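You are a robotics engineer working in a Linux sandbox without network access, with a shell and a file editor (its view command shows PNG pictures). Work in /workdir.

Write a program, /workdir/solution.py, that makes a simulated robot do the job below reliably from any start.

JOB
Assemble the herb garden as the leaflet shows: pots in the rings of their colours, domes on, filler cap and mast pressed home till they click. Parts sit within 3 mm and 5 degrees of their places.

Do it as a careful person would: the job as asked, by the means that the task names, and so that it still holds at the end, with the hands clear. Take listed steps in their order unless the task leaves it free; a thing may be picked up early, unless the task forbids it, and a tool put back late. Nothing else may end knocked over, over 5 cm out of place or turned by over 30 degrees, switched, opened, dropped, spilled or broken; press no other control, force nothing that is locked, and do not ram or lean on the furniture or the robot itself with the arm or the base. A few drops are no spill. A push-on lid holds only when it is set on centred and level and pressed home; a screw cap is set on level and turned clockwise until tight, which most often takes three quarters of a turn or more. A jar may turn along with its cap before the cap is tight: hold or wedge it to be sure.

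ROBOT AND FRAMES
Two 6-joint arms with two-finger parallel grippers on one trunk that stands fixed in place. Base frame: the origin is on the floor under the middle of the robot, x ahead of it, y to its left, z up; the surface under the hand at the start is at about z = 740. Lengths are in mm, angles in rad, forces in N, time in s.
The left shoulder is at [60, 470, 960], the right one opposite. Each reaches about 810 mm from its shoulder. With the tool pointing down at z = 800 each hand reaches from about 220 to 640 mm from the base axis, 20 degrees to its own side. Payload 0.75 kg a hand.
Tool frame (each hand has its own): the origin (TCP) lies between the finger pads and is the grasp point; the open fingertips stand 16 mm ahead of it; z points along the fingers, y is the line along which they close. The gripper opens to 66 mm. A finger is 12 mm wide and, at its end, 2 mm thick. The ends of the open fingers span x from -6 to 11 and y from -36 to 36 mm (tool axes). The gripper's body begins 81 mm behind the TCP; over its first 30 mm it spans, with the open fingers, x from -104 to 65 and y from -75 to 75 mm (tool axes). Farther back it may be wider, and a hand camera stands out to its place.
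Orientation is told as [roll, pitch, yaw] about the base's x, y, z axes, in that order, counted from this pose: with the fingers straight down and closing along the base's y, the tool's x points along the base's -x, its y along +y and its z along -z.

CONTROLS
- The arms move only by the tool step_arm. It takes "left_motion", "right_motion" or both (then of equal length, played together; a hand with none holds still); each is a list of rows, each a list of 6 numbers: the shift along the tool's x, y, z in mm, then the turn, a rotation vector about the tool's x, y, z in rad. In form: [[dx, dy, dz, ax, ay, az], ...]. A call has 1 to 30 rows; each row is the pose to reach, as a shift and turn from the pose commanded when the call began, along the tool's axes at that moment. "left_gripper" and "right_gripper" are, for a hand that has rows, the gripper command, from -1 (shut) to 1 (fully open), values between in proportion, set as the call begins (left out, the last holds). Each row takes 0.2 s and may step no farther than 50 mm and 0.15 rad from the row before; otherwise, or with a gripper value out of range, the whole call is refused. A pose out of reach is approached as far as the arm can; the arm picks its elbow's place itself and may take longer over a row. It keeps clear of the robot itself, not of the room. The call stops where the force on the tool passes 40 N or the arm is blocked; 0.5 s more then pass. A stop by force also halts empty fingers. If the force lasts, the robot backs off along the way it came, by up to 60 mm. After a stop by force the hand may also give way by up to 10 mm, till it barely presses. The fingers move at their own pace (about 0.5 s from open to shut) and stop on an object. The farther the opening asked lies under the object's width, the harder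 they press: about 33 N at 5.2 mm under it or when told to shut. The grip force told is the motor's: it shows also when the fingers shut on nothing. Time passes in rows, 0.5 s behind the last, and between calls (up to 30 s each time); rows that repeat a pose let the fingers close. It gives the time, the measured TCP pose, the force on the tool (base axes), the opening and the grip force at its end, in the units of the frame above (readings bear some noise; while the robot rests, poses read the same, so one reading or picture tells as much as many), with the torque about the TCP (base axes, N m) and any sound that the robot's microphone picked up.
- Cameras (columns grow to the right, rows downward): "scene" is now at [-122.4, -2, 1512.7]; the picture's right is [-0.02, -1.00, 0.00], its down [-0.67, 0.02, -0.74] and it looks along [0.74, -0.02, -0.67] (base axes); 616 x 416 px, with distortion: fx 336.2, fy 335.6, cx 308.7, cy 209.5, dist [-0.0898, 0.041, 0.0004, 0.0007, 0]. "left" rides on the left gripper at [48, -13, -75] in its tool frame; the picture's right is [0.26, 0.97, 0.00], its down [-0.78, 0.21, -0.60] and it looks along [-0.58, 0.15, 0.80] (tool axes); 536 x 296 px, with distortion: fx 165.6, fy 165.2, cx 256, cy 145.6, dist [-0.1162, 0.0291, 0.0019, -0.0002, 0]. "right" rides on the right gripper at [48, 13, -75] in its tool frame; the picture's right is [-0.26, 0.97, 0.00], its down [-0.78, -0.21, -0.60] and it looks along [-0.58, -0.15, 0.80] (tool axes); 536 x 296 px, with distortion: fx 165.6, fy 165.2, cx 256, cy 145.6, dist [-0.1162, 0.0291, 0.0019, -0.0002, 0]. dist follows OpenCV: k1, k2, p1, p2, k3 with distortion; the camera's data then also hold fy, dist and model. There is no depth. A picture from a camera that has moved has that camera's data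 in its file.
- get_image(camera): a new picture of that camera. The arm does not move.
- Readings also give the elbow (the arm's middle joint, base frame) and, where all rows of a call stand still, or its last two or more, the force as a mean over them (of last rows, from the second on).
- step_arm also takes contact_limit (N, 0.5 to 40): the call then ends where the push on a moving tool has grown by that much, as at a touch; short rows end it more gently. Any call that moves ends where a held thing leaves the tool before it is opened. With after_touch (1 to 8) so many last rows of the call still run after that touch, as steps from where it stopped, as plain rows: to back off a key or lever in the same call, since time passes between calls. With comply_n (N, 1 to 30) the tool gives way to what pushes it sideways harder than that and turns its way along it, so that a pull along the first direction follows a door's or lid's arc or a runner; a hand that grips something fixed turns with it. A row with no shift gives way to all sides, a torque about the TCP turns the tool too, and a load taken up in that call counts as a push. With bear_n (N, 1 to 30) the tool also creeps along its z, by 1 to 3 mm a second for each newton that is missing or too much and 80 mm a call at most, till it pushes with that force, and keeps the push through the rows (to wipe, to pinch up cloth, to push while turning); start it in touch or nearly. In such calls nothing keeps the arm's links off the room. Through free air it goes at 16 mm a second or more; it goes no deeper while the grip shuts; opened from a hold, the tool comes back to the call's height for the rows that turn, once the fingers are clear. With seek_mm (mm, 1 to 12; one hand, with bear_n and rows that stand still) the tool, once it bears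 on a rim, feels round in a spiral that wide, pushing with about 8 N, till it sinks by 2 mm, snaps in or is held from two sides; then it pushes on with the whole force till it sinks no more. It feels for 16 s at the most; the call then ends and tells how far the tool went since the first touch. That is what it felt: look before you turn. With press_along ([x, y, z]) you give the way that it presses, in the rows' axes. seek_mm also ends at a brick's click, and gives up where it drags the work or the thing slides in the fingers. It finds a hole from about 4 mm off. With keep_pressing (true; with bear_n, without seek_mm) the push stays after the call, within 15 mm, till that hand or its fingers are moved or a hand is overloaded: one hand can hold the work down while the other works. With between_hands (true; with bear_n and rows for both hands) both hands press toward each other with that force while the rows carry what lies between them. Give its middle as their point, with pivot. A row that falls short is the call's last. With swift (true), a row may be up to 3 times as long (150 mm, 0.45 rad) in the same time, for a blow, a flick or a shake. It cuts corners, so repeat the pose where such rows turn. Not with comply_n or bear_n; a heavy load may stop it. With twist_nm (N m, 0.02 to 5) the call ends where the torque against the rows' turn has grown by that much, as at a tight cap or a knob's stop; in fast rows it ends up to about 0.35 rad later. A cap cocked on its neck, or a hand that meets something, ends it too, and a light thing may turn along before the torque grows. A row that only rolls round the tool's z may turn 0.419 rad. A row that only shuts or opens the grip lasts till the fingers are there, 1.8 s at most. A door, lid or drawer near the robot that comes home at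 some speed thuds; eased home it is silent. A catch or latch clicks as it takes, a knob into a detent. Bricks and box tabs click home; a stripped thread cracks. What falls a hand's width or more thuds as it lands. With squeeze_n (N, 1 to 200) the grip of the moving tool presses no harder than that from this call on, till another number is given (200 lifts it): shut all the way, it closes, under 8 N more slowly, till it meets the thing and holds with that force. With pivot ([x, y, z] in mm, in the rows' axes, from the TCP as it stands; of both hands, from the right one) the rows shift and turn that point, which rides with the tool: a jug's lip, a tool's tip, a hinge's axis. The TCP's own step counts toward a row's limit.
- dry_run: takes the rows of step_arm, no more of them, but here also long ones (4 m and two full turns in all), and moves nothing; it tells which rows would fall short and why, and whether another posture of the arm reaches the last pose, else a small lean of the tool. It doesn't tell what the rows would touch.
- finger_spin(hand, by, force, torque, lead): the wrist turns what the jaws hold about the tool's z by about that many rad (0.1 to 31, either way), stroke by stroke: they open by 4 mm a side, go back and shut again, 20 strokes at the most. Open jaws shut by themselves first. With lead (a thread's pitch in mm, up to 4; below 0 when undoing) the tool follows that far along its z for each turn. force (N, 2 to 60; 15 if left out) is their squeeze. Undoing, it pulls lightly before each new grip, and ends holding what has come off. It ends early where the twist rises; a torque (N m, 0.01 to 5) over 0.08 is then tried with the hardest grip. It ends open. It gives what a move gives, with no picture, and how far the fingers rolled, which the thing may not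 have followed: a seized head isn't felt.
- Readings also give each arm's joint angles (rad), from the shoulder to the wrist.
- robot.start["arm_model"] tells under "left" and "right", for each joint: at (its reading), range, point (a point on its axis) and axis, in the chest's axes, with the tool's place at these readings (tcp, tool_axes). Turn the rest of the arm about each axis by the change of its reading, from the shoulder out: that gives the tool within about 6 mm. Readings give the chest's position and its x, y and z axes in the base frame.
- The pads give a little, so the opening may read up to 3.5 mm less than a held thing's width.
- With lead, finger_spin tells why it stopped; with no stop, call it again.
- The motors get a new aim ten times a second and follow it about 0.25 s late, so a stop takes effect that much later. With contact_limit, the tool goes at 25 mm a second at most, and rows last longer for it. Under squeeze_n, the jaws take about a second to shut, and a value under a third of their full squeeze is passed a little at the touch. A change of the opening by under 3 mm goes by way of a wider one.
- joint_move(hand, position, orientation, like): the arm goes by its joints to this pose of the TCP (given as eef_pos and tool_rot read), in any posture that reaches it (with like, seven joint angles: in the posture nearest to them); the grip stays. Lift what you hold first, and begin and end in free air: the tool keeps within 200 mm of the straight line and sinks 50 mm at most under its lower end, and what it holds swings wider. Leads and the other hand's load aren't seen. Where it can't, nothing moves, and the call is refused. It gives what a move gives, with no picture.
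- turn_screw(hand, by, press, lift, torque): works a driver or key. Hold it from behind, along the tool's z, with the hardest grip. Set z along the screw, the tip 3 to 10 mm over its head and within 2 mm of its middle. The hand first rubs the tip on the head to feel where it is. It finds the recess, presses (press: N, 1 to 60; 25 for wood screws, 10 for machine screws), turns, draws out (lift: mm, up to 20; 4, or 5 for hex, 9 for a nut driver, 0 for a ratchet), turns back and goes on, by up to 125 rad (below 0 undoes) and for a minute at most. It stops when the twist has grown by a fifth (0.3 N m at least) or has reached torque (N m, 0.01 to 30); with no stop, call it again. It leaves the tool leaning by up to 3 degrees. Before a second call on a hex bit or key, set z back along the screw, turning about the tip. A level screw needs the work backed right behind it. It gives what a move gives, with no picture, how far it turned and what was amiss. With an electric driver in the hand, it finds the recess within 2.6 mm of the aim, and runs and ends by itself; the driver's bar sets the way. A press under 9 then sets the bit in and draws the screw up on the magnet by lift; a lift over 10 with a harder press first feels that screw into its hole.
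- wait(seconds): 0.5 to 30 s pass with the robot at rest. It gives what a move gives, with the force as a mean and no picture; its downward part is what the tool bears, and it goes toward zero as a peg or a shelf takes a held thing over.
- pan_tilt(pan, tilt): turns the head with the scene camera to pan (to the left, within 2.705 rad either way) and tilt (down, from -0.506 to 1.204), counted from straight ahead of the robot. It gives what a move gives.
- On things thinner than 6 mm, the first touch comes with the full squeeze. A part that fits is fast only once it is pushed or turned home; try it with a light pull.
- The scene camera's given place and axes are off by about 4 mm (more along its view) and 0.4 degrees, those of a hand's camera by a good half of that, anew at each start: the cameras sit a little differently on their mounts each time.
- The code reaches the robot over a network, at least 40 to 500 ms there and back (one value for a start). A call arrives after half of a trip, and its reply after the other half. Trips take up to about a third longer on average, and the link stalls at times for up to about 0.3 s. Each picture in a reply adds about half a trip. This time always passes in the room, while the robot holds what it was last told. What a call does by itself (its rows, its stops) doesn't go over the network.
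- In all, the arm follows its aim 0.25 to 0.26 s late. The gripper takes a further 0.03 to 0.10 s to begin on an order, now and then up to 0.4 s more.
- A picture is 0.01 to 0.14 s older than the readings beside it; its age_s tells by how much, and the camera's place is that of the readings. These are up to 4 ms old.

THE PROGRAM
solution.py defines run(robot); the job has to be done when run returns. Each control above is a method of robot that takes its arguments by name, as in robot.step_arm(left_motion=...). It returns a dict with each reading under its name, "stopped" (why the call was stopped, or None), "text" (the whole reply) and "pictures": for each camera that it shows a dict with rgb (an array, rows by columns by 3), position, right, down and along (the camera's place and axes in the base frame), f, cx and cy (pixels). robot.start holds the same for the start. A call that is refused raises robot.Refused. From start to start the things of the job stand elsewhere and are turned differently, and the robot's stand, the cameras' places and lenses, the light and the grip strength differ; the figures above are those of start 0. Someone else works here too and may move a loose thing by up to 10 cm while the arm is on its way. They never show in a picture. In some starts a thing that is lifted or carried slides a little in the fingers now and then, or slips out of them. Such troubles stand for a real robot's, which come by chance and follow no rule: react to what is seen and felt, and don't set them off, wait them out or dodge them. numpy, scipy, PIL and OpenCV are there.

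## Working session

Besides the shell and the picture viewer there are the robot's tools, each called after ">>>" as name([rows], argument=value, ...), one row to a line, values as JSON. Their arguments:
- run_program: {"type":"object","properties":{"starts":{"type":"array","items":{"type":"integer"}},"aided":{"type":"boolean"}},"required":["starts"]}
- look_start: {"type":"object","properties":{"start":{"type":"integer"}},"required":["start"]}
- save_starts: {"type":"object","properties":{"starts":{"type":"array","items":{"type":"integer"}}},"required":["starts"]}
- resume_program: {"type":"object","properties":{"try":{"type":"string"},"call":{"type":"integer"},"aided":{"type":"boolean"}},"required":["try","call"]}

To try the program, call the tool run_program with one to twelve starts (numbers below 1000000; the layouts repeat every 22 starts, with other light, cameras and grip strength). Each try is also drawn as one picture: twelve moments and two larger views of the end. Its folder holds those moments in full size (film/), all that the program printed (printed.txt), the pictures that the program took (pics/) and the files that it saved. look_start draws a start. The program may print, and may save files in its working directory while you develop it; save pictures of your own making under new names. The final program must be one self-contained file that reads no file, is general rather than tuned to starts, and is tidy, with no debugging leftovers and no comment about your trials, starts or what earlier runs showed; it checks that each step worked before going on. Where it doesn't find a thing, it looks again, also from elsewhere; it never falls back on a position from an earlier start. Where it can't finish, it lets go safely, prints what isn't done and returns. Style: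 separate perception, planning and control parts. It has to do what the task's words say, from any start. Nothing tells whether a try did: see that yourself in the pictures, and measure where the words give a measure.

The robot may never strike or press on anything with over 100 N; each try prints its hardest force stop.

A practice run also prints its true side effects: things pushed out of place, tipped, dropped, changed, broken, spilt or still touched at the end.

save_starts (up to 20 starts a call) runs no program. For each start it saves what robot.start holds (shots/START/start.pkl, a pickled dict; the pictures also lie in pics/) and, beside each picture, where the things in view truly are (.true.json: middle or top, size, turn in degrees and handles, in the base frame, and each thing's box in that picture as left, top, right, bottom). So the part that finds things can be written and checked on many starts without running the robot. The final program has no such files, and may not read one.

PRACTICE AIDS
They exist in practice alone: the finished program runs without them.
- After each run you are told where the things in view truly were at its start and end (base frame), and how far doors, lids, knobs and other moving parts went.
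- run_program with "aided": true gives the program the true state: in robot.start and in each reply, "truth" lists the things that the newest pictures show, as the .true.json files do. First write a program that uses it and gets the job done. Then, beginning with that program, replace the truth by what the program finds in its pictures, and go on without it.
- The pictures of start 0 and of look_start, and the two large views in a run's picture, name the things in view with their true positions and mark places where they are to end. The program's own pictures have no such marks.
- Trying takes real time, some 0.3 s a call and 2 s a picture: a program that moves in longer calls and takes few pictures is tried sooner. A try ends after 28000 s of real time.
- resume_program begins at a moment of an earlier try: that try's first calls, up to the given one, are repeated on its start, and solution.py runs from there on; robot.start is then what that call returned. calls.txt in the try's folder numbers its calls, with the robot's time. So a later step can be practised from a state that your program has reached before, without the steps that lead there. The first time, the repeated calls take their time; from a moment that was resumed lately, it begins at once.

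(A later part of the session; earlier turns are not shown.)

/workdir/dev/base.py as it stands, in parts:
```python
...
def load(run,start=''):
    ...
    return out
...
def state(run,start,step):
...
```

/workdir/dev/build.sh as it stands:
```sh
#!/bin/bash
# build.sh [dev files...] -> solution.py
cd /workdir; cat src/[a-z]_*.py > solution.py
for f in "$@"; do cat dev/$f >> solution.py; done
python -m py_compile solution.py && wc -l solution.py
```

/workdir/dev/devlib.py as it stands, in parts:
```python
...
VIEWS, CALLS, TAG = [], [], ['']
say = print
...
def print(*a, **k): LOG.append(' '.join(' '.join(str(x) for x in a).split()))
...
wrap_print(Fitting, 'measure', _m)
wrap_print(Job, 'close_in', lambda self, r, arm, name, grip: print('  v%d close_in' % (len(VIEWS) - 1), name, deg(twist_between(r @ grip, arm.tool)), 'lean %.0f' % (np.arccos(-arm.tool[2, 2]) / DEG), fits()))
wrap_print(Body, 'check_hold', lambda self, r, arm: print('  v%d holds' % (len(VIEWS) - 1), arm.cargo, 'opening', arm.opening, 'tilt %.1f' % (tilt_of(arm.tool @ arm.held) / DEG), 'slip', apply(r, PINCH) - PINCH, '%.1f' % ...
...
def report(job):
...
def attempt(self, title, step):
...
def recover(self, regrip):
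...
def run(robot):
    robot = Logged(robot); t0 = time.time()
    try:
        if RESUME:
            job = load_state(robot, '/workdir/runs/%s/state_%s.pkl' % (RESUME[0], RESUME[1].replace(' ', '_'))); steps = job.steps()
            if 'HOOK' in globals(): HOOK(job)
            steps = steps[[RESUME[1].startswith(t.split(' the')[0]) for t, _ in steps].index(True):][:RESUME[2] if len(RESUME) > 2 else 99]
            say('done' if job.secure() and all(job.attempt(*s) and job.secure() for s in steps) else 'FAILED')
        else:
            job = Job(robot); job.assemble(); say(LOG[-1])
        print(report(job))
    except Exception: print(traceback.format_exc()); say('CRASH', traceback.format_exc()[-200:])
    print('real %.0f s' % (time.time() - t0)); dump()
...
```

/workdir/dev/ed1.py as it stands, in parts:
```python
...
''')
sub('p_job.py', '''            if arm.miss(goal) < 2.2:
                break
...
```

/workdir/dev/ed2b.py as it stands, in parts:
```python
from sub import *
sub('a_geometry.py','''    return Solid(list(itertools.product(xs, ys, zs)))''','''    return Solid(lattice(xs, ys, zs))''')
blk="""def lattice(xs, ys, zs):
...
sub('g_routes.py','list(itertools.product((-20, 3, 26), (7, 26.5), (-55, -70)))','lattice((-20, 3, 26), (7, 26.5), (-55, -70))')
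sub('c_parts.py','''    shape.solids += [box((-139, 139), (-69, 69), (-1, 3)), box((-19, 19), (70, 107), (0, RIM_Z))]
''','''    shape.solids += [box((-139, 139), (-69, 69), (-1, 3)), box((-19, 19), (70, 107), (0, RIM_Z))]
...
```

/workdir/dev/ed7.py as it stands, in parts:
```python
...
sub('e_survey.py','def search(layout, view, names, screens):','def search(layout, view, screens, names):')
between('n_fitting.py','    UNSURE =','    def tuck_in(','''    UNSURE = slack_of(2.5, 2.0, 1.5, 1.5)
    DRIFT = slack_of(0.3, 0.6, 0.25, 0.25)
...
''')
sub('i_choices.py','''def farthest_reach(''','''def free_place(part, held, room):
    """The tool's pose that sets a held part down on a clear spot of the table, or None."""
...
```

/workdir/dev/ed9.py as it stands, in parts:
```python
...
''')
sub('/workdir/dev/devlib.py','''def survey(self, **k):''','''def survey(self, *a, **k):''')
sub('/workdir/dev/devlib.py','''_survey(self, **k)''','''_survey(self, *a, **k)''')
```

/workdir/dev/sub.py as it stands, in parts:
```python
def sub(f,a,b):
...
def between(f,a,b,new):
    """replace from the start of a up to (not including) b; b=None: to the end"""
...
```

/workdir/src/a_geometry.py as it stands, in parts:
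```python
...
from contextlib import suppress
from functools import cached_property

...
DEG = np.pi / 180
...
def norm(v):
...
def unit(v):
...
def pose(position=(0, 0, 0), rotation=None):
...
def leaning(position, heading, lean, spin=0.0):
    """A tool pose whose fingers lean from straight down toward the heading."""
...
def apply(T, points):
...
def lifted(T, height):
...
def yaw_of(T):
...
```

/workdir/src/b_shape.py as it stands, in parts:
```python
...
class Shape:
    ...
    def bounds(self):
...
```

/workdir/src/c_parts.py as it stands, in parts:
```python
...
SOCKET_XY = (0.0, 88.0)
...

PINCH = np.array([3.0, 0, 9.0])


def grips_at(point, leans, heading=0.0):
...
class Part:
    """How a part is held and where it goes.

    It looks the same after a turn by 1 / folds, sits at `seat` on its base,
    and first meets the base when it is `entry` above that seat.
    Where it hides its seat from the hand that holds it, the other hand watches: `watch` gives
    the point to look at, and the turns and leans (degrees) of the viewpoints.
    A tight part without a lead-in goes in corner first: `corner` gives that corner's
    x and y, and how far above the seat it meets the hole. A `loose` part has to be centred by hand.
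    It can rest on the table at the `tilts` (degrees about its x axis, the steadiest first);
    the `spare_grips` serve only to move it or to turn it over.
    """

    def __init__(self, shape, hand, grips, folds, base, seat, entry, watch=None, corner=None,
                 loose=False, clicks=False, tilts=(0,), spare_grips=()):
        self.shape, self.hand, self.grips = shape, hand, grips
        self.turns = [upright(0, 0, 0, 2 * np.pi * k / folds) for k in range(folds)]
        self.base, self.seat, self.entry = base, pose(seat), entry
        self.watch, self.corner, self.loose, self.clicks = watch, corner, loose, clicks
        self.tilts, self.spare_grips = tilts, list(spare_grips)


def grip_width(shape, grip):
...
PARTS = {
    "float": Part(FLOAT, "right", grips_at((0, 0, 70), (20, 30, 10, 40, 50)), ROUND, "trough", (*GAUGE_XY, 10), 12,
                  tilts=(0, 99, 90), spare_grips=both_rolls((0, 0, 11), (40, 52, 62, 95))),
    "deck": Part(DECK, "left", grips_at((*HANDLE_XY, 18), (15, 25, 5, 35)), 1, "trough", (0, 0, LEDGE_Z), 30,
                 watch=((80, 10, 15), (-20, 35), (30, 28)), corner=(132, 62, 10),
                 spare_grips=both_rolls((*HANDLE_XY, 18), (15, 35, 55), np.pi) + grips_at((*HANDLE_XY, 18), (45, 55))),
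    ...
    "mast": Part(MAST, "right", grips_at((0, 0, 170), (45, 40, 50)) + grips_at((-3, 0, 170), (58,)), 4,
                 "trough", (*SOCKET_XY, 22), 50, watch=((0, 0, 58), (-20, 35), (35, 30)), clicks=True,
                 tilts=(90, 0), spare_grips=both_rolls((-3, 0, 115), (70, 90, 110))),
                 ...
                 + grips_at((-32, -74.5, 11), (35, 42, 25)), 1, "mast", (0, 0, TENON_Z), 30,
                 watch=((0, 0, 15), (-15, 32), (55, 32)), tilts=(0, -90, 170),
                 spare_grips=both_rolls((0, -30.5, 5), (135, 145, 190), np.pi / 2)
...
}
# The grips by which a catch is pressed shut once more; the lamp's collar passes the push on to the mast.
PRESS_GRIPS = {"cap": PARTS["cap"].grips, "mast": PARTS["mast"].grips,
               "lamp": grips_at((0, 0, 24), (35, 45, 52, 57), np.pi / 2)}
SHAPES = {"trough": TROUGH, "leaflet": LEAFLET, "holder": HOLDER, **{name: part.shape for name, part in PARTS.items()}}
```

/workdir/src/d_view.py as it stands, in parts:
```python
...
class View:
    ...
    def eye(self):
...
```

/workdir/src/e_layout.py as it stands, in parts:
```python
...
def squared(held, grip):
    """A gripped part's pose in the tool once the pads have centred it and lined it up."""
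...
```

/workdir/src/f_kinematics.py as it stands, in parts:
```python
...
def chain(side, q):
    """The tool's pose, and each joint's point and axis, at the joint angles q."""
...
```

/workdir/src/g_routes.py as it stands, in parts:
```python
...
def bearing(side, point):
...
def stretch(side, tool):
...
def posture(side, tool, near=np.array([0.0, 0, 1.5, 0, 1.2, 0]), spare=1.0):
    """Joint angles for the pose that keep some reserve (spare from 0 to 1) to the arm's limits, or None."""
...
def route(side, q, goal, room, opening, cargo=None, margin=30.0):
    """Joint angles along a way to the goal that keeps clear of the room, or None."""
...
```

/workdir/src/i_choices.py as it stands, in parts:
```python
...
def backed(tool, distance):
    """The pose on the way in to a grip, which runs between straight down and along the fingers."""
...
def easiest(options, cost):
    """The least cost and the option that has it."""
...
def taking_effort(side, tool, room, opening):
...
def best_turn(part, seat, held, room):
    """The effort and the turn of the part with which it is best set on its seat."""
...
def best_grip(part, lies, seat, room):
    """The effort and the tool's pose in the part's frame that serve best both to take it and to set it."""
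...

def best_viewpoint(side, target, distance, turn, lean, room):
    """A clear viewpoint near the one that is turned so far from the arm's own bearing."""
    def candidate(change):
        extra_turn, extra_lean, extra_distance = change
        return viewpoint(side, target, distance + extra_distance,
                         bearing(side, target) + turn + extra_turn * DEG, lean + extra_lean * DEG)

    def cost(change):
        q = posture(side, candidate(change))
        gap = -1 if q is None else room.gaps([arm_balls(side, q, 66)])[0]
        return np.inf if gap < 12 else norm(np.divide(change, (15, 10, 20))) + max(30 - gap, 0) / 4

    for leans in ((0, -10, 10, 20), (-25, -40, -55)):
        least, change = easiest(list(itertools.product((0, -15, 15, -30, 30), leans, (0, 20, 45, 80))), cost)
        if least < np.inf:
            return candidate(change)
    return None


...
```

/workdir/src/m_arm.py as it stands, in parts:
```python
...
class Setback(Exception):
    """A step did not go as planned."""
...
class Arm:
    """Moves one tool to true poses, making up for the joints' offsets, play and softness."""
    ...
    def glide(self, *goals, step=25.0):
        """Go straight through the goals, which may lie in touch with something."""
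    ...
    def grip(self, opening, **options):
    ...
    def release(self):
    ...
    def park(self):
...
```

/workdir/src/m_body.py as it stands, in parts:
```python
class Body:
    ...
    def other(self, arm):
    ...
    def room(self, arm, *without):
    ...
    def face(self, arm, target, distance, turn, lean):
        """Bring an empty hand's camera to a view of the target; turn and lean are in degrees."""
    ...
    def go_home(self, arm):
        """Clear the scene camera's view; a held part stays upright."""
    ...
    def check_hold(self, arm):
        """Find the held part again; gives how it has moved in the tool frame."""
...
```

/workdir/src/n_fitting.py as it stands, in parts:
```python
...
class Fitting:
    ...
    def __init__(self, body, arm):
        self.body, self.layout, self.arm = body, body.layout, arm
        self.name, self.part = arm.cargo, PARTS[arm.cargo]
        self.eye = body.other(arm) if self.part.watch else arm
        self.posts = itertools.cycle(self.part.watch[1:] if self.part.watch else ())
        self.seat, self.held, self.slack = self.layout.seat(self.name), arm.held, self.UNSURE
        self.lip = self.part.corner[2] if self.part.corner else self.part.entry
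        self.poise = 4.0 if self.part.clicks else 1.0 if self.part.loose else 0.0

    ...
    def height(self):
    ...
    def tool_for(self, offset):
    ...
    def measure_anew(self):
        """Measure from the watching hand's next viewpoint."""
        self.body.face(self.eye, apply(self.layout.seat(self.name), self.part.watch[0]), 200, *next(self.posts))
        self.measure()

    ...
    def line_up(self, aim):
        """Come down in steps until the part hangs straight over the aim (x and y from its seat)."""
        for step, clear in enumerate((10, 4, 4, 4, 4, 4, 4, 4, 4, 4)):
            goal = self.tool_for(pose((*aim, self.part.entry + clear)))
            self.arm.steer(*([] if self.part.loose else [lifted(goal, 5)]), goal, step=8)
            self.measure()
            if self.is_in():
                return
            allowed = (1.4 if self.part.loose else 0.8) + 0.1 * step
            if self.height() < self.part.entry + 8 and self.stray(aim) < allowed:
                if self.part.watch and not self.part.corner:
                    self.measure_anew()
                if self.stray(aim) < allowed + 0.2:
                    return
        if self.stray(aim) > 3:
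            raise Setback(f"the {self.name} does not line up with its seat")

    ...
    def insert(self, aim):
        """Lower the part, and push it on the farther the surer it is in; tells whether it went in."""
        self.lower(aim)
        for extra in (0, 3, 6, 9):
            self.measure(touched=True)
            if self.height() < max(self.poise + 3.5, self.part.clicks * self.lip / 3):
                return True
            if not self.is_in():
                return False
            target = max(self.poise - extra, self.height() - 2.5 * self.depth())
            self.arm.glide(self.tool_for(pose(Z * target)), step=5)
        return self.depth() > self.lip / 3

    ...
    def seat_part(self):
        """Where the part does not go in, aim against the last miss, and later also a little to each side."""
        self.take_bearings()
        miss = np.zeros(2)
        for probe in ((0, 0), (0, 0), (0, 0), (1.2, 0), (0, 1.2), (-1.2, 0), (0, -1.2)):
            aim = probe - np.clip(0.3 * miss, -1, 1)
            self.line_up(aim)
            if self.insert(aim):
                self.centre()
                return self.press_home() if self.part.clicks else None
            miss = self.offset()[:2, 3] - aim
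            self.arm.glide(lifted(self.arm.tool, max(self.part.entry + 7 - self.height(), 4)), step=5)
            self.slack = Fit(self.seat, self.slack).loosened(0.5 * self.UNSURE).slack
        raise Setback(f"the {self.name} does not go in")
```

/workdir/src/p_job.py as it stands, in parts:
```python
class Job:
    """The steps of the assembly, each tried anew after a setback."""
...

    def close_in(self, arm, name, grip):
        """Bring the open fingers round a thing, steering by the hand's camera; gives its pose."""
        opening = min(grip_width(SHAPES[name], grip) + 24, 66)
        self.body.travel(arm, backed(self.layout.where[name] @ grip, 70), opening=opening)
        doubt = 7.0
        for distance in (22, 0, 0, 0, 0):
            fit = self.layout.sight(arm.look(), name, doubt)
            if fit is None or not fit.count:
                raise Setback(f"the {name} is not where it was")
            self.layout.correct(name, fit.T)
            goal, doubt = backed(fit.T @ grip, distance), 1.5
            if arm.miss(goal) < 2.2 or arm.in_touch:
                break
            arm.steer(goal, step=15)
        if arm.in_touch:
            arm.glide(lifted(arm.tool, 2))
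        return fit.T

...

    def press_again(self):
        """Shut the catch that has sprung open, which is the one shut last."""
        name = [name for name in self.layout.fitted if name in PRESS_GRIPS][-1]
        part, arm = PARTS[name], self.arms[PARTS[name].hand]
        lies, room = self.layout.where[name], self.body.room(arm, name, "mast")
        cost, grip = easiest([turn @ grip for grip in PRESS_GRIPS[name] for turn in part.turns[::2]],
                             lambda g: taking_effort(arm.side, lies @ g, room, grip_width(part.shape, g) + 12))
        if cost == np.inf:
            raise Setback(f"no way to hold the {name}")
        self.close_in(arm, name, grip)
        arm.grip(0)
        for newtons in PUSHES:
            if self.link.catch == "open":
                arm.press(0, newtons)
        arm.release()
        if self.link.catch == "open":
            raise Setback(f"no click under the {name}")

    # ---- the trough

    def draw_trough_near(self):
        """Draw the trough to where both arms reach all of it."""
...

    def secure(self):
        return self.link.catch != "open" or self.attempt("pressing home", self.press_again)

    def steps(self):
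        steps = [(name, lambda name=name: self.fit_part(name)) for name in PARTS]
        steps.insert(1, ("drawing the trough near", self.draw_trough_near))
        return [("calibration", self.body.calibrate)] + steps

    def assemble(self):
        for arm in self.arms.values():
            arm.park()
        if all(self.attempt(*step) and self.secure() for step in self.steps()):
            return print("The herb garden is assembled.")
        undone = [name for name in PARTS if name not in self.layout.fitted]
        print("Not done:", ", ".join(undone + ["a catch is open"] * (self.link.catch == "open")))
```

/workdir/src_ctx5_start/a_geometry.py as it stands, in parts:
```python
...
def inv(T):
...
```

```bash
cd /workdir; for f in runs/02[89]_*/log.txt runs/03[12]_*/log.txt; do echo -n "$(echo $f | cut -d/ -f2): "; awk '/^== /{s=$2 $3; sub(/:.*/,"",s)} /heard/{h=$0; sub(/.*heard: /,"",h); sub(/.\].*/,"",h); printf "%s:%s ", s, h} END{print ""}' $f | cut -c1-200; done; cd dev; python - <<'E'
import pickle,collections
L=pickle.load(open('/workdir/runs/031_start329/log.pkl','rb'))
ks=collections.defaultdict(set)
for c in L['calls']: ks[c['name']]|=set(c['out'])
for k,v in ks.items(): print(k,sorted(x for x in v if not x.startswith(('left','right'))))
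print([c['out']['text'][:300] for c in L['calls'] if c['name']=='get_image'][3])
import glob
for f in glob.glob('/workdir/runs/0[23]*/log.pkl'):
    L=pickle.load(open(f,'rb'))
    print(f.split('/')[3],[(i,c['name'],c['out'].get('heard')) for i,c in enumerate(L['calls']) if c['out'].get('heard') or 'heard' in c['out']['text']])
E
sed -n 305,322p ../runs/032_start340/calls.txt
```

```text
028_start313: cap:snap mast:snap 
028_start314: cap:snap mast1:snap 
028_start315: cap:snap mast:snap 
028_start316: cap:snap mast:snap 
028_start317: cap:snap mast:snap 
028_start318: cap:snap mast:snap 
028_start319: cap:snap mast:snap lamp3:pop 
028_start320: cap:snap mast:snap 
028_start321: cap:snap mast:snap 
028_start322: cap:snap mast:snap 
028_start323: deck:thud', 'stopped in row 17 (left hand): the held thing left the tool; the commanded pose is now the measured one cap:snap mast:snap 
028_start324: cap:snap mast:snap 
029_start321: 
031_start319: cap:snap mast:snap 
031_start325: cap:snap mast:snap mast:pop pressinghome:snap 
031_start326: cap:snap mast:snap 
031_start327: cap:snap mast:snap 
031_start328: cap:snap mast:snap 
031_start329: cap:snap 
031_start330: cap:snap mast:snap 
031_start331: cap:snap mast:snap 
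031_start332: cap:snap mast:snap 
031_start333: cap:snap 
031_start334: cap:snap 
031_start335: cap:snap mast:snap 
032_start0: cap:snap mast:snap 
032_start325: cap:snap mast:snap 
032_start329: cap:snap mast:snap 
032_start333: cap:snap mast:snap 
032_start334: cap:snap mast2:snap 
032_start336: cap:snap mast:snap 
032_start337: cap:snap mast:snap 
032_start338: cap:snap mast:snap 
032_start339: cap:snap mast:snap mast:pop pressinghome:snap 
032_start340: cap:snap mast:pop mast1:snap 
032_start341: cap:snap mast:snap mast:pop pressinghome:snap 
032_start342: cap:snap mast:snap 
joint_move ['chest axes', 'chest position', 'head pan, tilt', 'stopped', 'text', 'time_s', 'truth']
pan_tilt ['chest axes', 'chest position', 'head pan, tilt', 'stopped', 'text', 'time_s', 'truth']
get_image ['stopped', 'taken', 'text', 'truth']
step_arm ['chest axes', 'chest position', 'head pan, tilt', 'heard', 'stopped', 'stopped in row 6 (right hand)', 'text', 'time_s', 'truth']
wait ['chest axes', 'chest position', 'head pan, tilt', 'stopped', 'text', 'time_s', 'truth']
taken
024_start5 []
030_start313 []
024_start11 []
025_start1 [(37, 'step_arm', 'thud'), (54, 'step_arm', 'thud'), (67, 'step_arm', 'thud'), (82, 'step_arm', 'thud'), (102, 'step_arm', 'thud'), (132, 'step_arm', 'thud')]
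024_start10 []
031_start329 [(144, 'step_arm', 'snap')]
023_start9 [(38, 'step_arm', 'thud')]
023_start7 [(38, 'step_arm', 'thud'), (79, 'step_arm', 'thud')]
025_start10 [(37, 'step_arm', 'thud'), (50, 'step_arm', 'thud'), (63, 'step_arm', 'thud'), (89, 'step_arm', 'thud'), (90, 'step_arm', 'thud'), (102, 'step_arm', 'thud'), (115, 'step_arm', 'thud'), (132, 'step_arm', 'thud')]
029_start321 []
030_start318 []
021_start6 [(10, 'step_arm', 'snap')]
025_start5 [(54, 'step_arm', 'thud'), (67, 'step_arm', 'thud'), (80, 'step_arm', 'thud, thud'), (81, 'step_arm', 'thud'), (93, 'step_arm', 'thud'), (106, 'step_arm', 'thud'), (132, 'step_arm', 'thud')]
023_start2 [(38, 'step_arm', 'thud'), (80, 'step_arm', 'thud')]
024_start1 []
025_start11 [(37, 'step_arm', 'thud'), (52, 'step_arm', 'thud'), (67, 'step_arm', 'thud'), (80, 'step_arm', 'thud'), (93, 'step_arm', 'thud'), (106, 'step_arm', 'thud'), (141, 'step_arm', 'thud, thud')]
023_start4 [(40, 'step_arm', 'thud')]
305 686.1 s get_image
306 688.4 s step_arm
307 688.8 s get_image
308 693.9 s step_arm
309 694.3 s get_image
310 697.2 s step_arm
311 697.6 s get_image
312 698.4 s get_image
313 701.6 s step_arm
314 702.0 s get_image
315 703.7 s get_image
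316 706.5 s step_arm
317 706.9 s get_image
318 708.5 s get_image
319 713.3 s step_arm
320 713.7 s get_image
321 715.4 s get_image
322 720.2 s step_arm
```

```bash
cd /workdir/dev; cat > p5.py <<'E'
from sub import *
sub('c_parts.py','''    the point to look at, and the turns and leans (degrees) of the viewpoints.''','''    the point to look at, and the headings and leans (degrees) of the viewpoints, all counted from the seat.''')
sub('c_parts.py','watch=((80, 10, 15), (-20, 35), (30, 28))','watch=((80, 10, 15), (131, 35), (181, 28))')
sub('c_parts.py','watch=((0, 0, 58), (-20, 35), (35, 30))','watch=((0, 0, 58), (23, 35), (76, 30))')
sub('c_parts.py','watch=((0, 0, 15), (-15, 32), (55, 32))','watch=((0, 0, 15), (128, 32), (202, 32))')
between('c_parts.py','# The grips by which a catch','SHAPES = {','')
sub('c_parts.py','''PINCH = np.array([3.0, 0, 9.0])
''','''PINCH = np.array([3.0, 0, 9.0])
FINGERTIP = np.array([8.0, 0, 15.6])
''')
sub('n_fitting.py','''        self.body.face(self.eye, apply(self.layout.seat(self.name), self.part.watch[0]), 200, *next(self.posts))
''','''        seat, (heading, lean) = self.layout.seat(self.name), next(self.posts)
        target = apply(seat, self.part.watch[0])
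        self.body.face(self.eye, target, 200, heading + (yaw_of(seat) - bearing(self.eye.side, target)) / DEG, lean)
''')
sub('n_fitting.py','self.poise = 4.0 if self.part.clicks else','self.poise = max(4.0, self.lip / 5) if self.part.clicks else')
sub('n_fitting.py','''        for step, clear in enumerate((10, 4, 4, 4, 4, 4, 4, 4, 4, 4)):
            goal = self.tool_for(pose((*aim, self.part.entry + clear)))
''','''        hover = self.part.entry + self.part.clear
        for step in range(10):
            goal = self.tool_for(pose((*aim, hover if step else hover + 6)))
''')
sub('n_fitting.py','if self.height() < self.part.entry + 8 and','if self.height() < hover + 4 and')
sub('n_fitting.py','self.part.clicks * self.lip / 3','self.part.clicks * self.lip / 2')
sub('n_fitting.py','''        for extra in (0, 3, 6, 9):
''','''        for extra in (0, 0, 0, 0) if self.part.clicks else (0, 3, 6, 9):
''')
sub('n_fitting.py','max(self.part.entry + 7 - self.height(), 4)','max(self.part.entry + self.part.clear + 3 - self.height(), 4)')
sub('c_parts.py','''    and first meets the base when it is `entry` above that seat.
''','''    first meets the base when it is `entry` above that seat, and is lined up `clear` above that.
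''')
sub('c_parts.py','seat, entry, watch=None, corner=None,','seat, entry, clear=4, watch=None, corner=None,')
sub('c_parts.py','self.base, self.seat, self.entry = base, pose(seat), entry','self.base, self.seat, self.entry, self.clear = base, pose(seat), entry, clear')
sub('c_parts.py','(*SOCKET_XY, 22), 50, watch','(*SOCKET_XY, 22), 50, clear=7, watch')
sub('i_choices.py','''def best_viewpoint(''','''def best_touch(side, point, room):
    """The effort and the tool's pose with which the shut fingertips best come down on the point."""
    tools = [leaning(point, bearing(side, point), lean * DEG) @ pose(-FINGERTIP) for lean in (15, 25, 35, 45)]
    return easiest(tools, lambda tool: taking_effort(side, tool, room, 0))


def best_viewpoint(''')
sub('p_job.py','''    def close_in(self, arm, name, grip):
        """Bring the open fingers round a thing, steering by the hand's camera; gives its pose."""
        opening = min(grip_width(SHAPES[name], grip) + 24, 66)
''','''    def close_in(self, arm, name, grip, spare=24):
        """Bring the fingers round a thing with some spare opening, steering by the hand's camera; gives its pose."""
        opening = min(grip_width(SHAPES[name], grip) + spare, 66)
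''')
between('p_job.py','    def press_again(self):','    # ---- the trough','''    def press_top(self, name):
        """Press a fitted part home with the shut fingertips, which cannot pull the catch open again."""
        arm, lies = self.arms["right"], self.layout.where[name]
        top = Z * SHAPES[name].bounds[1][2]
        cost, tool = best_touch(arm.side, apply(lies, top + 6 * Z), self.body.room(arm))
        if cost == np.inf:
            raise Setback(f"no way to press the {name}")
        lies = self.close_in(arm, name, inv(lies) @ tool, spare=0)
        over = arm.tool
        arm.press(apply(over, FINGERTIP)[2] - apply(lies, top)[2], 16)
        arm.glide(over, backed(over, 40), step=12)
        if self.link.catch == "open":
            raise Setback(f"no click under the {name}")

''')
between('p_job.py','    def secure(self):',None,'''    def steps(self):
        """The titles and actions in their order. The mast's catch may spring open unheard while a hand is on it."""
        steps = [("calibration", self.body.calibrate)]
        for name in PARTS:
            steps.append((name, partial(self.fit_part, name)))
            if name == "float":
                steps.append(("drawing the trough near", self.draw_trough_near))
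            if name in ("cap", "mast", "lamp"):
                steps.append((f"pressing {name}", partial(self.press_top, name)))
        return steps

    def assemble(self):
        for arm in self.arms.values():
            arm.park()
        undone = [title for title, _ in itertools.dropwhile(lambda step: self.attempt(*step), self.steps())]
        print("Not done: " + ", ".join(undone) if undone else "The herb garden is assembled.")
''')
sub('a_geometry.py','import cached_property','import cached_property, partial')
sub('/workdir/dev/devlib.py',"say('done' if job.secure() and all(job.attempt(*s) and job.secure() for s in steps) else 'FAILED')","say('done' if all(job.attempt(*s) for s in steps) else 'FAILED')")
sub('/workdir/dev/devlib.py',"lambda self, r, arm, name, grip: print","lambda self, r, arm, name, grip, **k: print")
E
python p5.py; cat >> devlib.py <<'E'
_press = Arm.press
def press(self, depth, newtons):
    a = self.tool; _press(self, depth, newtons); print('  PRESS %.1f %d moved' % (depth, newtons), apply(self.tool, FINGERTIP) - apply(a, FINGERTIP), 'F', self.reply[self.side + '_contact_force'], self.link.catch)
Arm.press = press
E
cat > e_mast.py <<'E'
def unlatch(job, out):
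    arm, lay = job.arms['right'], job.layout; TAG[0] = 'unlatch'
    seat = lay.seat('mast'); grip = best_grip(PARTS['mast'], seat, seat, job.body.room(arm, 'mast'))[1]
    lies = job.close_in(arm, 'mast', grip); held = squared(inv(arm.tool) @ lies, grip); arm.grip(0)
    q = arm.q
    if out == 'side':
        for f in (2, 4, 6, 8):
            if job.link.catch == 'shut': arm.run([q], f * unit(arm.tool[:3, 2] * (1, 1, 0)), rest=3); print('SIDE', f, job.link.catch, arm.reply['right_contact_force'])
        arm.run([q], 0 * Z)
    for f in (2, 4, 6, 9, 12, 16, 20):
        if job.link.catch == 'shut': arm.run([q], f * Z, rest=3); print('PULL', f, job.link.catch, arm.reply['right_contact_force'], arm.tool[2, 3] - chain('right', q)[0][2, 3])
    job.link.catch = 'open'
    if out is True:
        lay.fitted.remove('mast'); del lay.where['mast']; arm.cargo, arm.held = 'mast', held
        arm.glide(lifted(chain('right', q)[0], 75), step=10); job.body.check_hold(arm)
    else:
        arm.glide(lifted(chain('right', q)[0], 8), step=4); arm.release()
    job.body.go_home(arm)
def assemble(self):
    for arm in self.arms.values(): arm.park()
    for title, step in self.steps():
        if title == 'lamp':
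            try:
                for rep in range(3):
                    unlatch(self, 'side' if rep == 0 else False); print('TOP', self.attempt('pressing mast', partial(self.press_top, 'mast')), report(self).get('mast'))
                    unlatch(self, True); print('AGAIN', self.attempt('mast', partial(self.fit_part, 'mast')), self.link.catch)
                unlatch(self, False)
            except Exception: print(traceback.format_exc()); self.recover(False)
        if not self.attempt(title, step): return print('failed', title)
    print('assembled')
Job.assemble = assemble
E
echo "RESUME = None" > cfg.py; ./build.sh devlib.py cfg.py e_mast.py; cat > t5.py <<'E'
from base import *
for st in (0,333,339,341,334):
    job=state(32,st,'lamp'); arm=job.arms['right']; W=job.layout.where; print(st,yaw_of(W['trough'])/DEG)
    for name in ('cap','mast','lamp'):
        if name=='lamp': W['lamp']=job.layout.seat('lamp')
        top=Z*SHAPES[name].bounds[1][2]; c,t=best_touch('right',apply(W[name],top+6*Z),job.body.room(arm))
        print('  ',name,top,c,np.arccos(-t[2,2])/DEG,stretch('right',t),grip_width(SHAPES[name],inv(W[name])@t),route('right',arm.q,backed(t,70),job.body.room(arm),66) is not None)
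    for name in ('deck','mast','lamp'):
        job=state(32,st,name); part=PARTS[name]; arm=job.arms[part.hand]; eye=job.body.other(arm); seat=job.layout.seat(name); del job.layout.where[name]
        held=inv(part.grips[0]); held=held@inv(best_turn(part,seat,held,job.body.room(arm))[1]); arm.cargo,arm.held=name,held; arm.read_q=posture(arm.side,lifted(seat,part.entry+8)@inv(held))-arm.offsets
        target=apply(seat,part.watch[0]); out=[]
        for h,l in part.watch[1:]:
            turn=h+(yaw_of(seat)-bearing(eye.side,target))/DEG; T=best_viewpoint(eye.side,target,200,turn*DEG,l*DEG,job.body.room(eye))
            s=seat[:3,:3].T@(target-apply(T,(48,13 if eye.side=='right' else -13,-75))); out.append('turn %.0f az %.0f el %.0f d %.0f'%(turn,np.arctan2(s[1],s[0])/DEG%360,np.arcsin(-s[2]/norm(s))/DEG,norm(s)))
        print('  ',name,out)
E
python t5.py
```

```text
2434 solution.py
0 -102.28094568095837
   cap [ 0.  0. 17.] 2.198876206138119 14.999999999999995 401.84371636001475 0.0 True
   mast [  0.     0.   229.61] 2.35425064254359 35.0 517.1641335246815 0.0 True
   lamp [ 0.  0. 30.] 2.353845903062049 35.0 517.3292599324741 0.0 True
   deck ['turn -24 az 146 el 37 d 200', 'turn 26 az 181 el 44 d 200']
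   mast ['turn -27 az 23 el 37 d 200', 'turn 26 az 61 el 32 d 220']
   lamp ['turn -23 az 158 el 30 d 280', 'turn 51 az 202 el 40 d 200']
333 -89.9527286506505
   cap [ 0.  0. 17.] 2.1820640810791234 14.999999999999995 415.9387906924815 0.0 True
   mast [  0.     0.   229.61] 2.6188231766439505 45.0 502.30097334166936 0.0 True
   lamp [ 0.  0. 30.] 2.617660313195063 45.0 502.4530632800258 0.0 True
   deck ['turn -10 az 131 el 37 d 200', 'turn 40 az 181 el 44 d 200']
   mast ['turn -16 az 23 el 37 d 200', 'turn 37 az 61 el 32 d 220']
   lamp ['turn -12 az 158 el 30 d 280', 'turn 62 az 184 el 37 d 236']
339 -113.64670317679652
   cap [ 0.  0. 17.] 2.209955545952153 14.999999999999995 392.9770830063575 0.0 True
   mast [  0.     0.   229.61] 2.372151531266289 35.0 493.7398289368456 0.0 True
   lamp [ 0.  0. 30.] 2.3716695259841942 35.0 493.9127866906589 0.0 True
   deck ['turn -36 az 131 el 47 d 220', 'turn 14 az 181 el 44 d 200']
   mast ['turn -36 az 23 el 37 d 200', 'turn 17 az 61 el 32 d 220']
   lamp ['turn -33 az 158 el 30 d 280', 'turn 41 az 202 el 40 d 200']
341 -90.43871185318389
   cap [ 0.  0. 17.] 2.183523223112629 15.000000000000018 414.6822158388114 0.0 True
   mast [  0.     0.   229.61] 2.6206020759639492 45.0 501.47224892016015 0.0 True
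   lamp [ 0.  0. 30.] 2.6194284735460025 45.0 501.624590123467 0.0 True
   deck ['turn -11 az 131 el 37 d 200', 'turn 39 az 181 el 44 d 200']
   mast ['turn -17 az 23 el 37 d 200', 'turn 36 az 61 el 32 d 220']
   lamp ['turn -13 az 158 el 30 d 280', 'turn 61 az 184 el 37 d 235']
334 -107.56331236066633
   cap [ 0.  0. 17.] 2.2153836491137624 14.999999999999995 388.7428300295652 0.0 True
   mast [  0.     0.   229.61] 2.367212605615518 35.0 500.25407051983296 0.0 True
   lamp [ 0.  0. 30.] 2.3667529846199105 35.0 500.424776814267 0.0 True
   deck ['turn -30 az 146 el 37 d 200', 'turn 20 az 181 el 44 d 200']
   mast ['turn -31 az 23 el 37 d 200', 'turn 22 az 61 el 32 d 220']
   lamp ['turn -27 az 158 el 30 d 280', 'turn 47 az 202 el 40 d 200']
```

```bash
cd /workdir; ls; ls dev; wc -l src/*; head -c 600 solution.py; tail -n 80 solution.py
```

```text
__pycache__
c.png
dev
m.png
m1.png
m2.png
mont.py
pics
runs
shots
solution.py
src
src_ctx5_start
src_ctx6_a
src_ctx7_start
src_ctx8_start
start0
base.py
bench1.py
build.sh
cal.pkl
cal1.py
cal2.py
cal3.py
calls.py
cfg.py
devlib.py
e1.py
e2.py
e3.py
e4.py
e5.py
e6.py
e7.py
e_drop.py
e_float.py
e_mast.py
e_slip.py
e_tuck.py
ed1.py
ed2.py
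ed2b.py
ed3.py
ed4.py
ed5.py
ed6.py
ed7.py
ed8.py
ed9.py
explib.py
f1.py
finger.py
finger2.py
geo1.py
geo10.py
geo11.py
geo2.py
geo3.py
geo4.py
geo5.py
geo6.py
geo7.py
geo8.py
geo9.py
jd.py
k1.py
kinfit.py
lag.py
lg.sh
m1.py
p1.py
p2.py
p3.py
p4.py
p5.py
plan1.py
plot.py
q1.py
q10.py
q11.py
q12.py
q13.py
q14.py
q15.py
q16.py
q17.py
q18.py
q19.py
q2.py
q20.py
q21.py
q22.py
q23.py
q24.py
q3.py
q4.py
q5.py
q6.py
q7.py
q8.py
q9.py
r1.py
r2.py
res.sh
s1.py
s2.py
s3.py
s3.txt
s3sum.py
s4.py
s5.py
s6.py
s7.py
s8.py
shapefit.py
slides.py
sub.py
summ.py
t1.py
t2.py
t3.py
t4.py
t5.py
t9.py
u1.py
u10.py
u2.py
u3.py
u4.py
u5.py
u6.py
u7.py
u8.py
u9.py
vf.py
vp.py
w1.py
w2.py
w3.py
w4.py
w5.py
x1.py
z1.py
   154 src/a_geometry.py
   137 src/b_shape.py
   281 src/c_parts.py
   214 src/d_view.py
    37 src/e_handcam.py
    86 src/e_layout.py
   150 src/e_survey.py
    63 src/f_kinematics.py
   153 src/g_routes.py
    54 src/h_calibration.py
   176 src/i_choices.py
   181 src/m_arm.py
   137 src/m_body.py
   169 src/n_fitting.py
   268 src/p_job.py
     4 src/z_run.py
  2264 total
"""Assembles the herb garden: float, deck, filler cap, pots, domes, mast, lamp.

The file has five parts: geometry, part models, perception, planning, control.
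Lengths are in mm and angles in rad. A pose is a 4 x 4 matrix.
"""
import itertools
import re
from contextlib import suppress
from functools import cached_property, partial

import cv2
import numpy as np
from numpy.linalg import inv
from scipy.linalg import block_diag
from scipy.spatial import ConvexHull
from scipy.spatial.distance import cdist
from scipy.spatial.transform import Rotation

# =============================================def _t(T): return '(%.0f %.0f %.0f) tilt %.0f' % (*T[:3, 3], tilt_of(T) / DEG)
def _truth(job, name):
    key = 'seedling dome' if 'dome' in name else [k for k, v in NAMES.items() if v == name][0]
    return [(t['centre'], t['tilt']) for t in job.link.robot.last_image.get('truth') or [] if t['name'] == key]
wrap_print(Body, 'inspect', lambda self, r, name: print('  inspected', name, SHAPES[name].middle(self.layout.where[name]), _t(self.layout.where[name]), 'TRUE', _truth(self, name)))
wrap_print(Job, 'put_down', lambda self, r, arm: print('  put down', [(n, _t(T)) for n, T in self.layout.where.items() if n in self.layout.handled and n not in self.layout.fitted], 'lean %.0f' % (np.arccos(-arm.tool[2, 2]) / DEG)))
def report(job):
    t = job.link.robot.get_image(camera='scene').get('truth')
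    return {n: true_offset(t, n) for n in job.layout.fitted} if t else {}
CALL0 = [0]
def save_state(job, key):
    d = dict(layout=job.layout.__dict__, arms={s: {k: v for k, v in a.__dict__.items() if k not in ('link', 'camera', 'reply')} for s, a in job.arms.items()},
             cams={s: {k: v for k, v in a.camera.__dict__.items() if k != 'masks'} for s, a in job.arms.items()}, call=CALL0[0] + len(CALLS),
             body={k: v for k, v in job.body.__dict__.items() if k not in ('link', 'arms', 'layout')})
    open('state_%s.pkl' % key.replace(' ', '_'), 'wb').write(pickle.dumps(d)); print('== %s: call %d, t=%.0f' % (key, d['call'], max([0] + [c['out'].get('time_s', 0) for c in CALLS[-6:]])))
def load_state(robot, path):
    d = pickle.load(open(path, 'rb')); job = Job.__new__(Job); body = job.body = Body.__new__(Body); body.head = Body.HEAD_POSES[0]; body.head_mount = np.eye(4); body.__dict__.update(d.get('body', {}))
    job.link = body.link = Link(robot); job.layout = body.layout = Layout(); job.layout.__dict__.update(d['layout']); job.arms = body.arms = {}; CALL0[0] = d['call']
    for s in d['arms']:
        a = job.arms[s] = Arm.__new__(Arm); a.__dict__.update(d['arms'][s]); a.link = job.link; job.link.arms.append(a); a.camera = HandCamera.__new__(HandCamera); a.camera.__dict__.update(d['cams'][s]); a.camera.masks = {}; a.reply = {}
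    return job
JOB = [None]; COUNT = {}
_attempt, _survey, _recover = Job.attempt, Body.survey, Job.recover
def attempt(self, title, step):
    JOB[0] = self; TAG[0] = title.split(' the')[0]; return _attempt(self, title, step)
def survey(self, *a, **k):
    n = COUNT[TAG[0]] = COUNT.get(TAG[0], -1) + 1; save_state(JOB[0], TAG[0] + str(n or '')); _survey(self, *a, **k); fits()
def recover(self, regrip):
    say(LOG[-1][:150]); print('SETBACK', fits(), '' if sys.exc_info()[0] is Setback else traceback.format_exc()[-600:]); _recover(self, regrip)
Job.attempt, Body.survey, Job.recover = attempt, survey, recover
def run(robot):
    robot = Logged(robot); t0 = time.time()
    try:
        if RESUME:
            job = load_state(robot, '/workdir/runs/%s/state_%s.pkl' % (RESUME[0], RESUME[1].replace(' ', '_'))); steps = job.steps()
            if 'HOOK' in globals(): HOOK(job)
            steps = steps[[RESUME[1].startswith(t.split(' the')[0]) for t, _ in steps].index(True):][:RESUME[2] if len(RESUME) > 2 else 99]
            say('done' if all(job.attempt(*s) for s in steps) else 'FAILED')
        else:
            job = Job(robot); job.assemble(); say(LOG[-1])
        print(report(job))
    except Exception: print(traceback.format_exc()); say('CRASH', traceback.format_exc()[-200:])
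    print('real %.0f s' % (time.time() - t0)); dump()
wrap_print(Fitting, 'insert', lambda self, r, aim: print('  INSERT', self.name, r))
_press = Arm.press
def press(self, depth, newtons):
    a = self.tool; _press(self, depth, newtons); print('  PRESS %.1f %d moved' % (depth, newtons), apply(self.tool, FINGERTIP) - apply(a, FINGERTIP), 'F', self.reply[self.side + '_contact_force'], self.link.catch)
Arm.press = press
RESUME = None
def unlatch(job, out):
    arm, lay = job.arms['right'], job.layout; TAG[0] = 'unlatch'
    seat = lay.seat('mast'); grip = best_grip(PARTS['mast'], seat, seat, job.body.room(arm, 'mast'))[1]
    lies = job.close_in(arm, 'mast', grip); held = squared(inv(arm.tool) @ lies, grip); arm.grip(0)
    q = arm.q
    if out == 'side':
        for f in (2, 4, 6, 8):
            if job.link.catch == 'shut': arm.run([q], f * unit(arm.tool[:3, 2] * (1, 1, 0)), rest=3); print('SIDE', f, job.link.catch, arm.reply['right_contact_force'])
        arm.run([q], 0 * Z)
    for f in (2, 4, 6, 9, 12, 16, 20):
        if job.link.catch == 'shut': arm.run([q], f * Z, rest=3); print('PULL', f, job.link.catch, arm.reply['right_contact_force'], arm.tool[2, 3] - chain('right', q)[0][2, 3])
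    job.link.catch = 'open'
    if out is True:
        lay.fitted.remove('mast'); del lay.where['mast']; arm.cargo, arm.held = 'mast', held
        arm.glide(lifted(chain('right', q)[0], 75), step=10); job.body.check_hold(arm)
    else:
        arm.glide(lifted(chain('right', q)[0], 8), step=4); arm.release()
    job.body.go_home(arm)
def assemble(self):
    for arm in self.arms.values(): arm.park()
    for title, step in self.steps():
        if title == 'lamp':
            try:
                for rep in range(3):
                    unlatch(self, 'side' if rep == 0 else False); print('TOP', self.attempt('pressing mast', partial(self.press_top, 'mast')), report(self).get('mast'))
                    unlatch(self, True); print('AGAIN', self.attempt('mast', partial(self.fit_part, 'mast')), self.link.catch)
                unlatch(self, False)
            except Exception: print(traceback.format_exc()); self.recover(False)
        if not self.attempt(title, step): return print('failed', title)
    print('assembled')
Job.assemble = assemble
```

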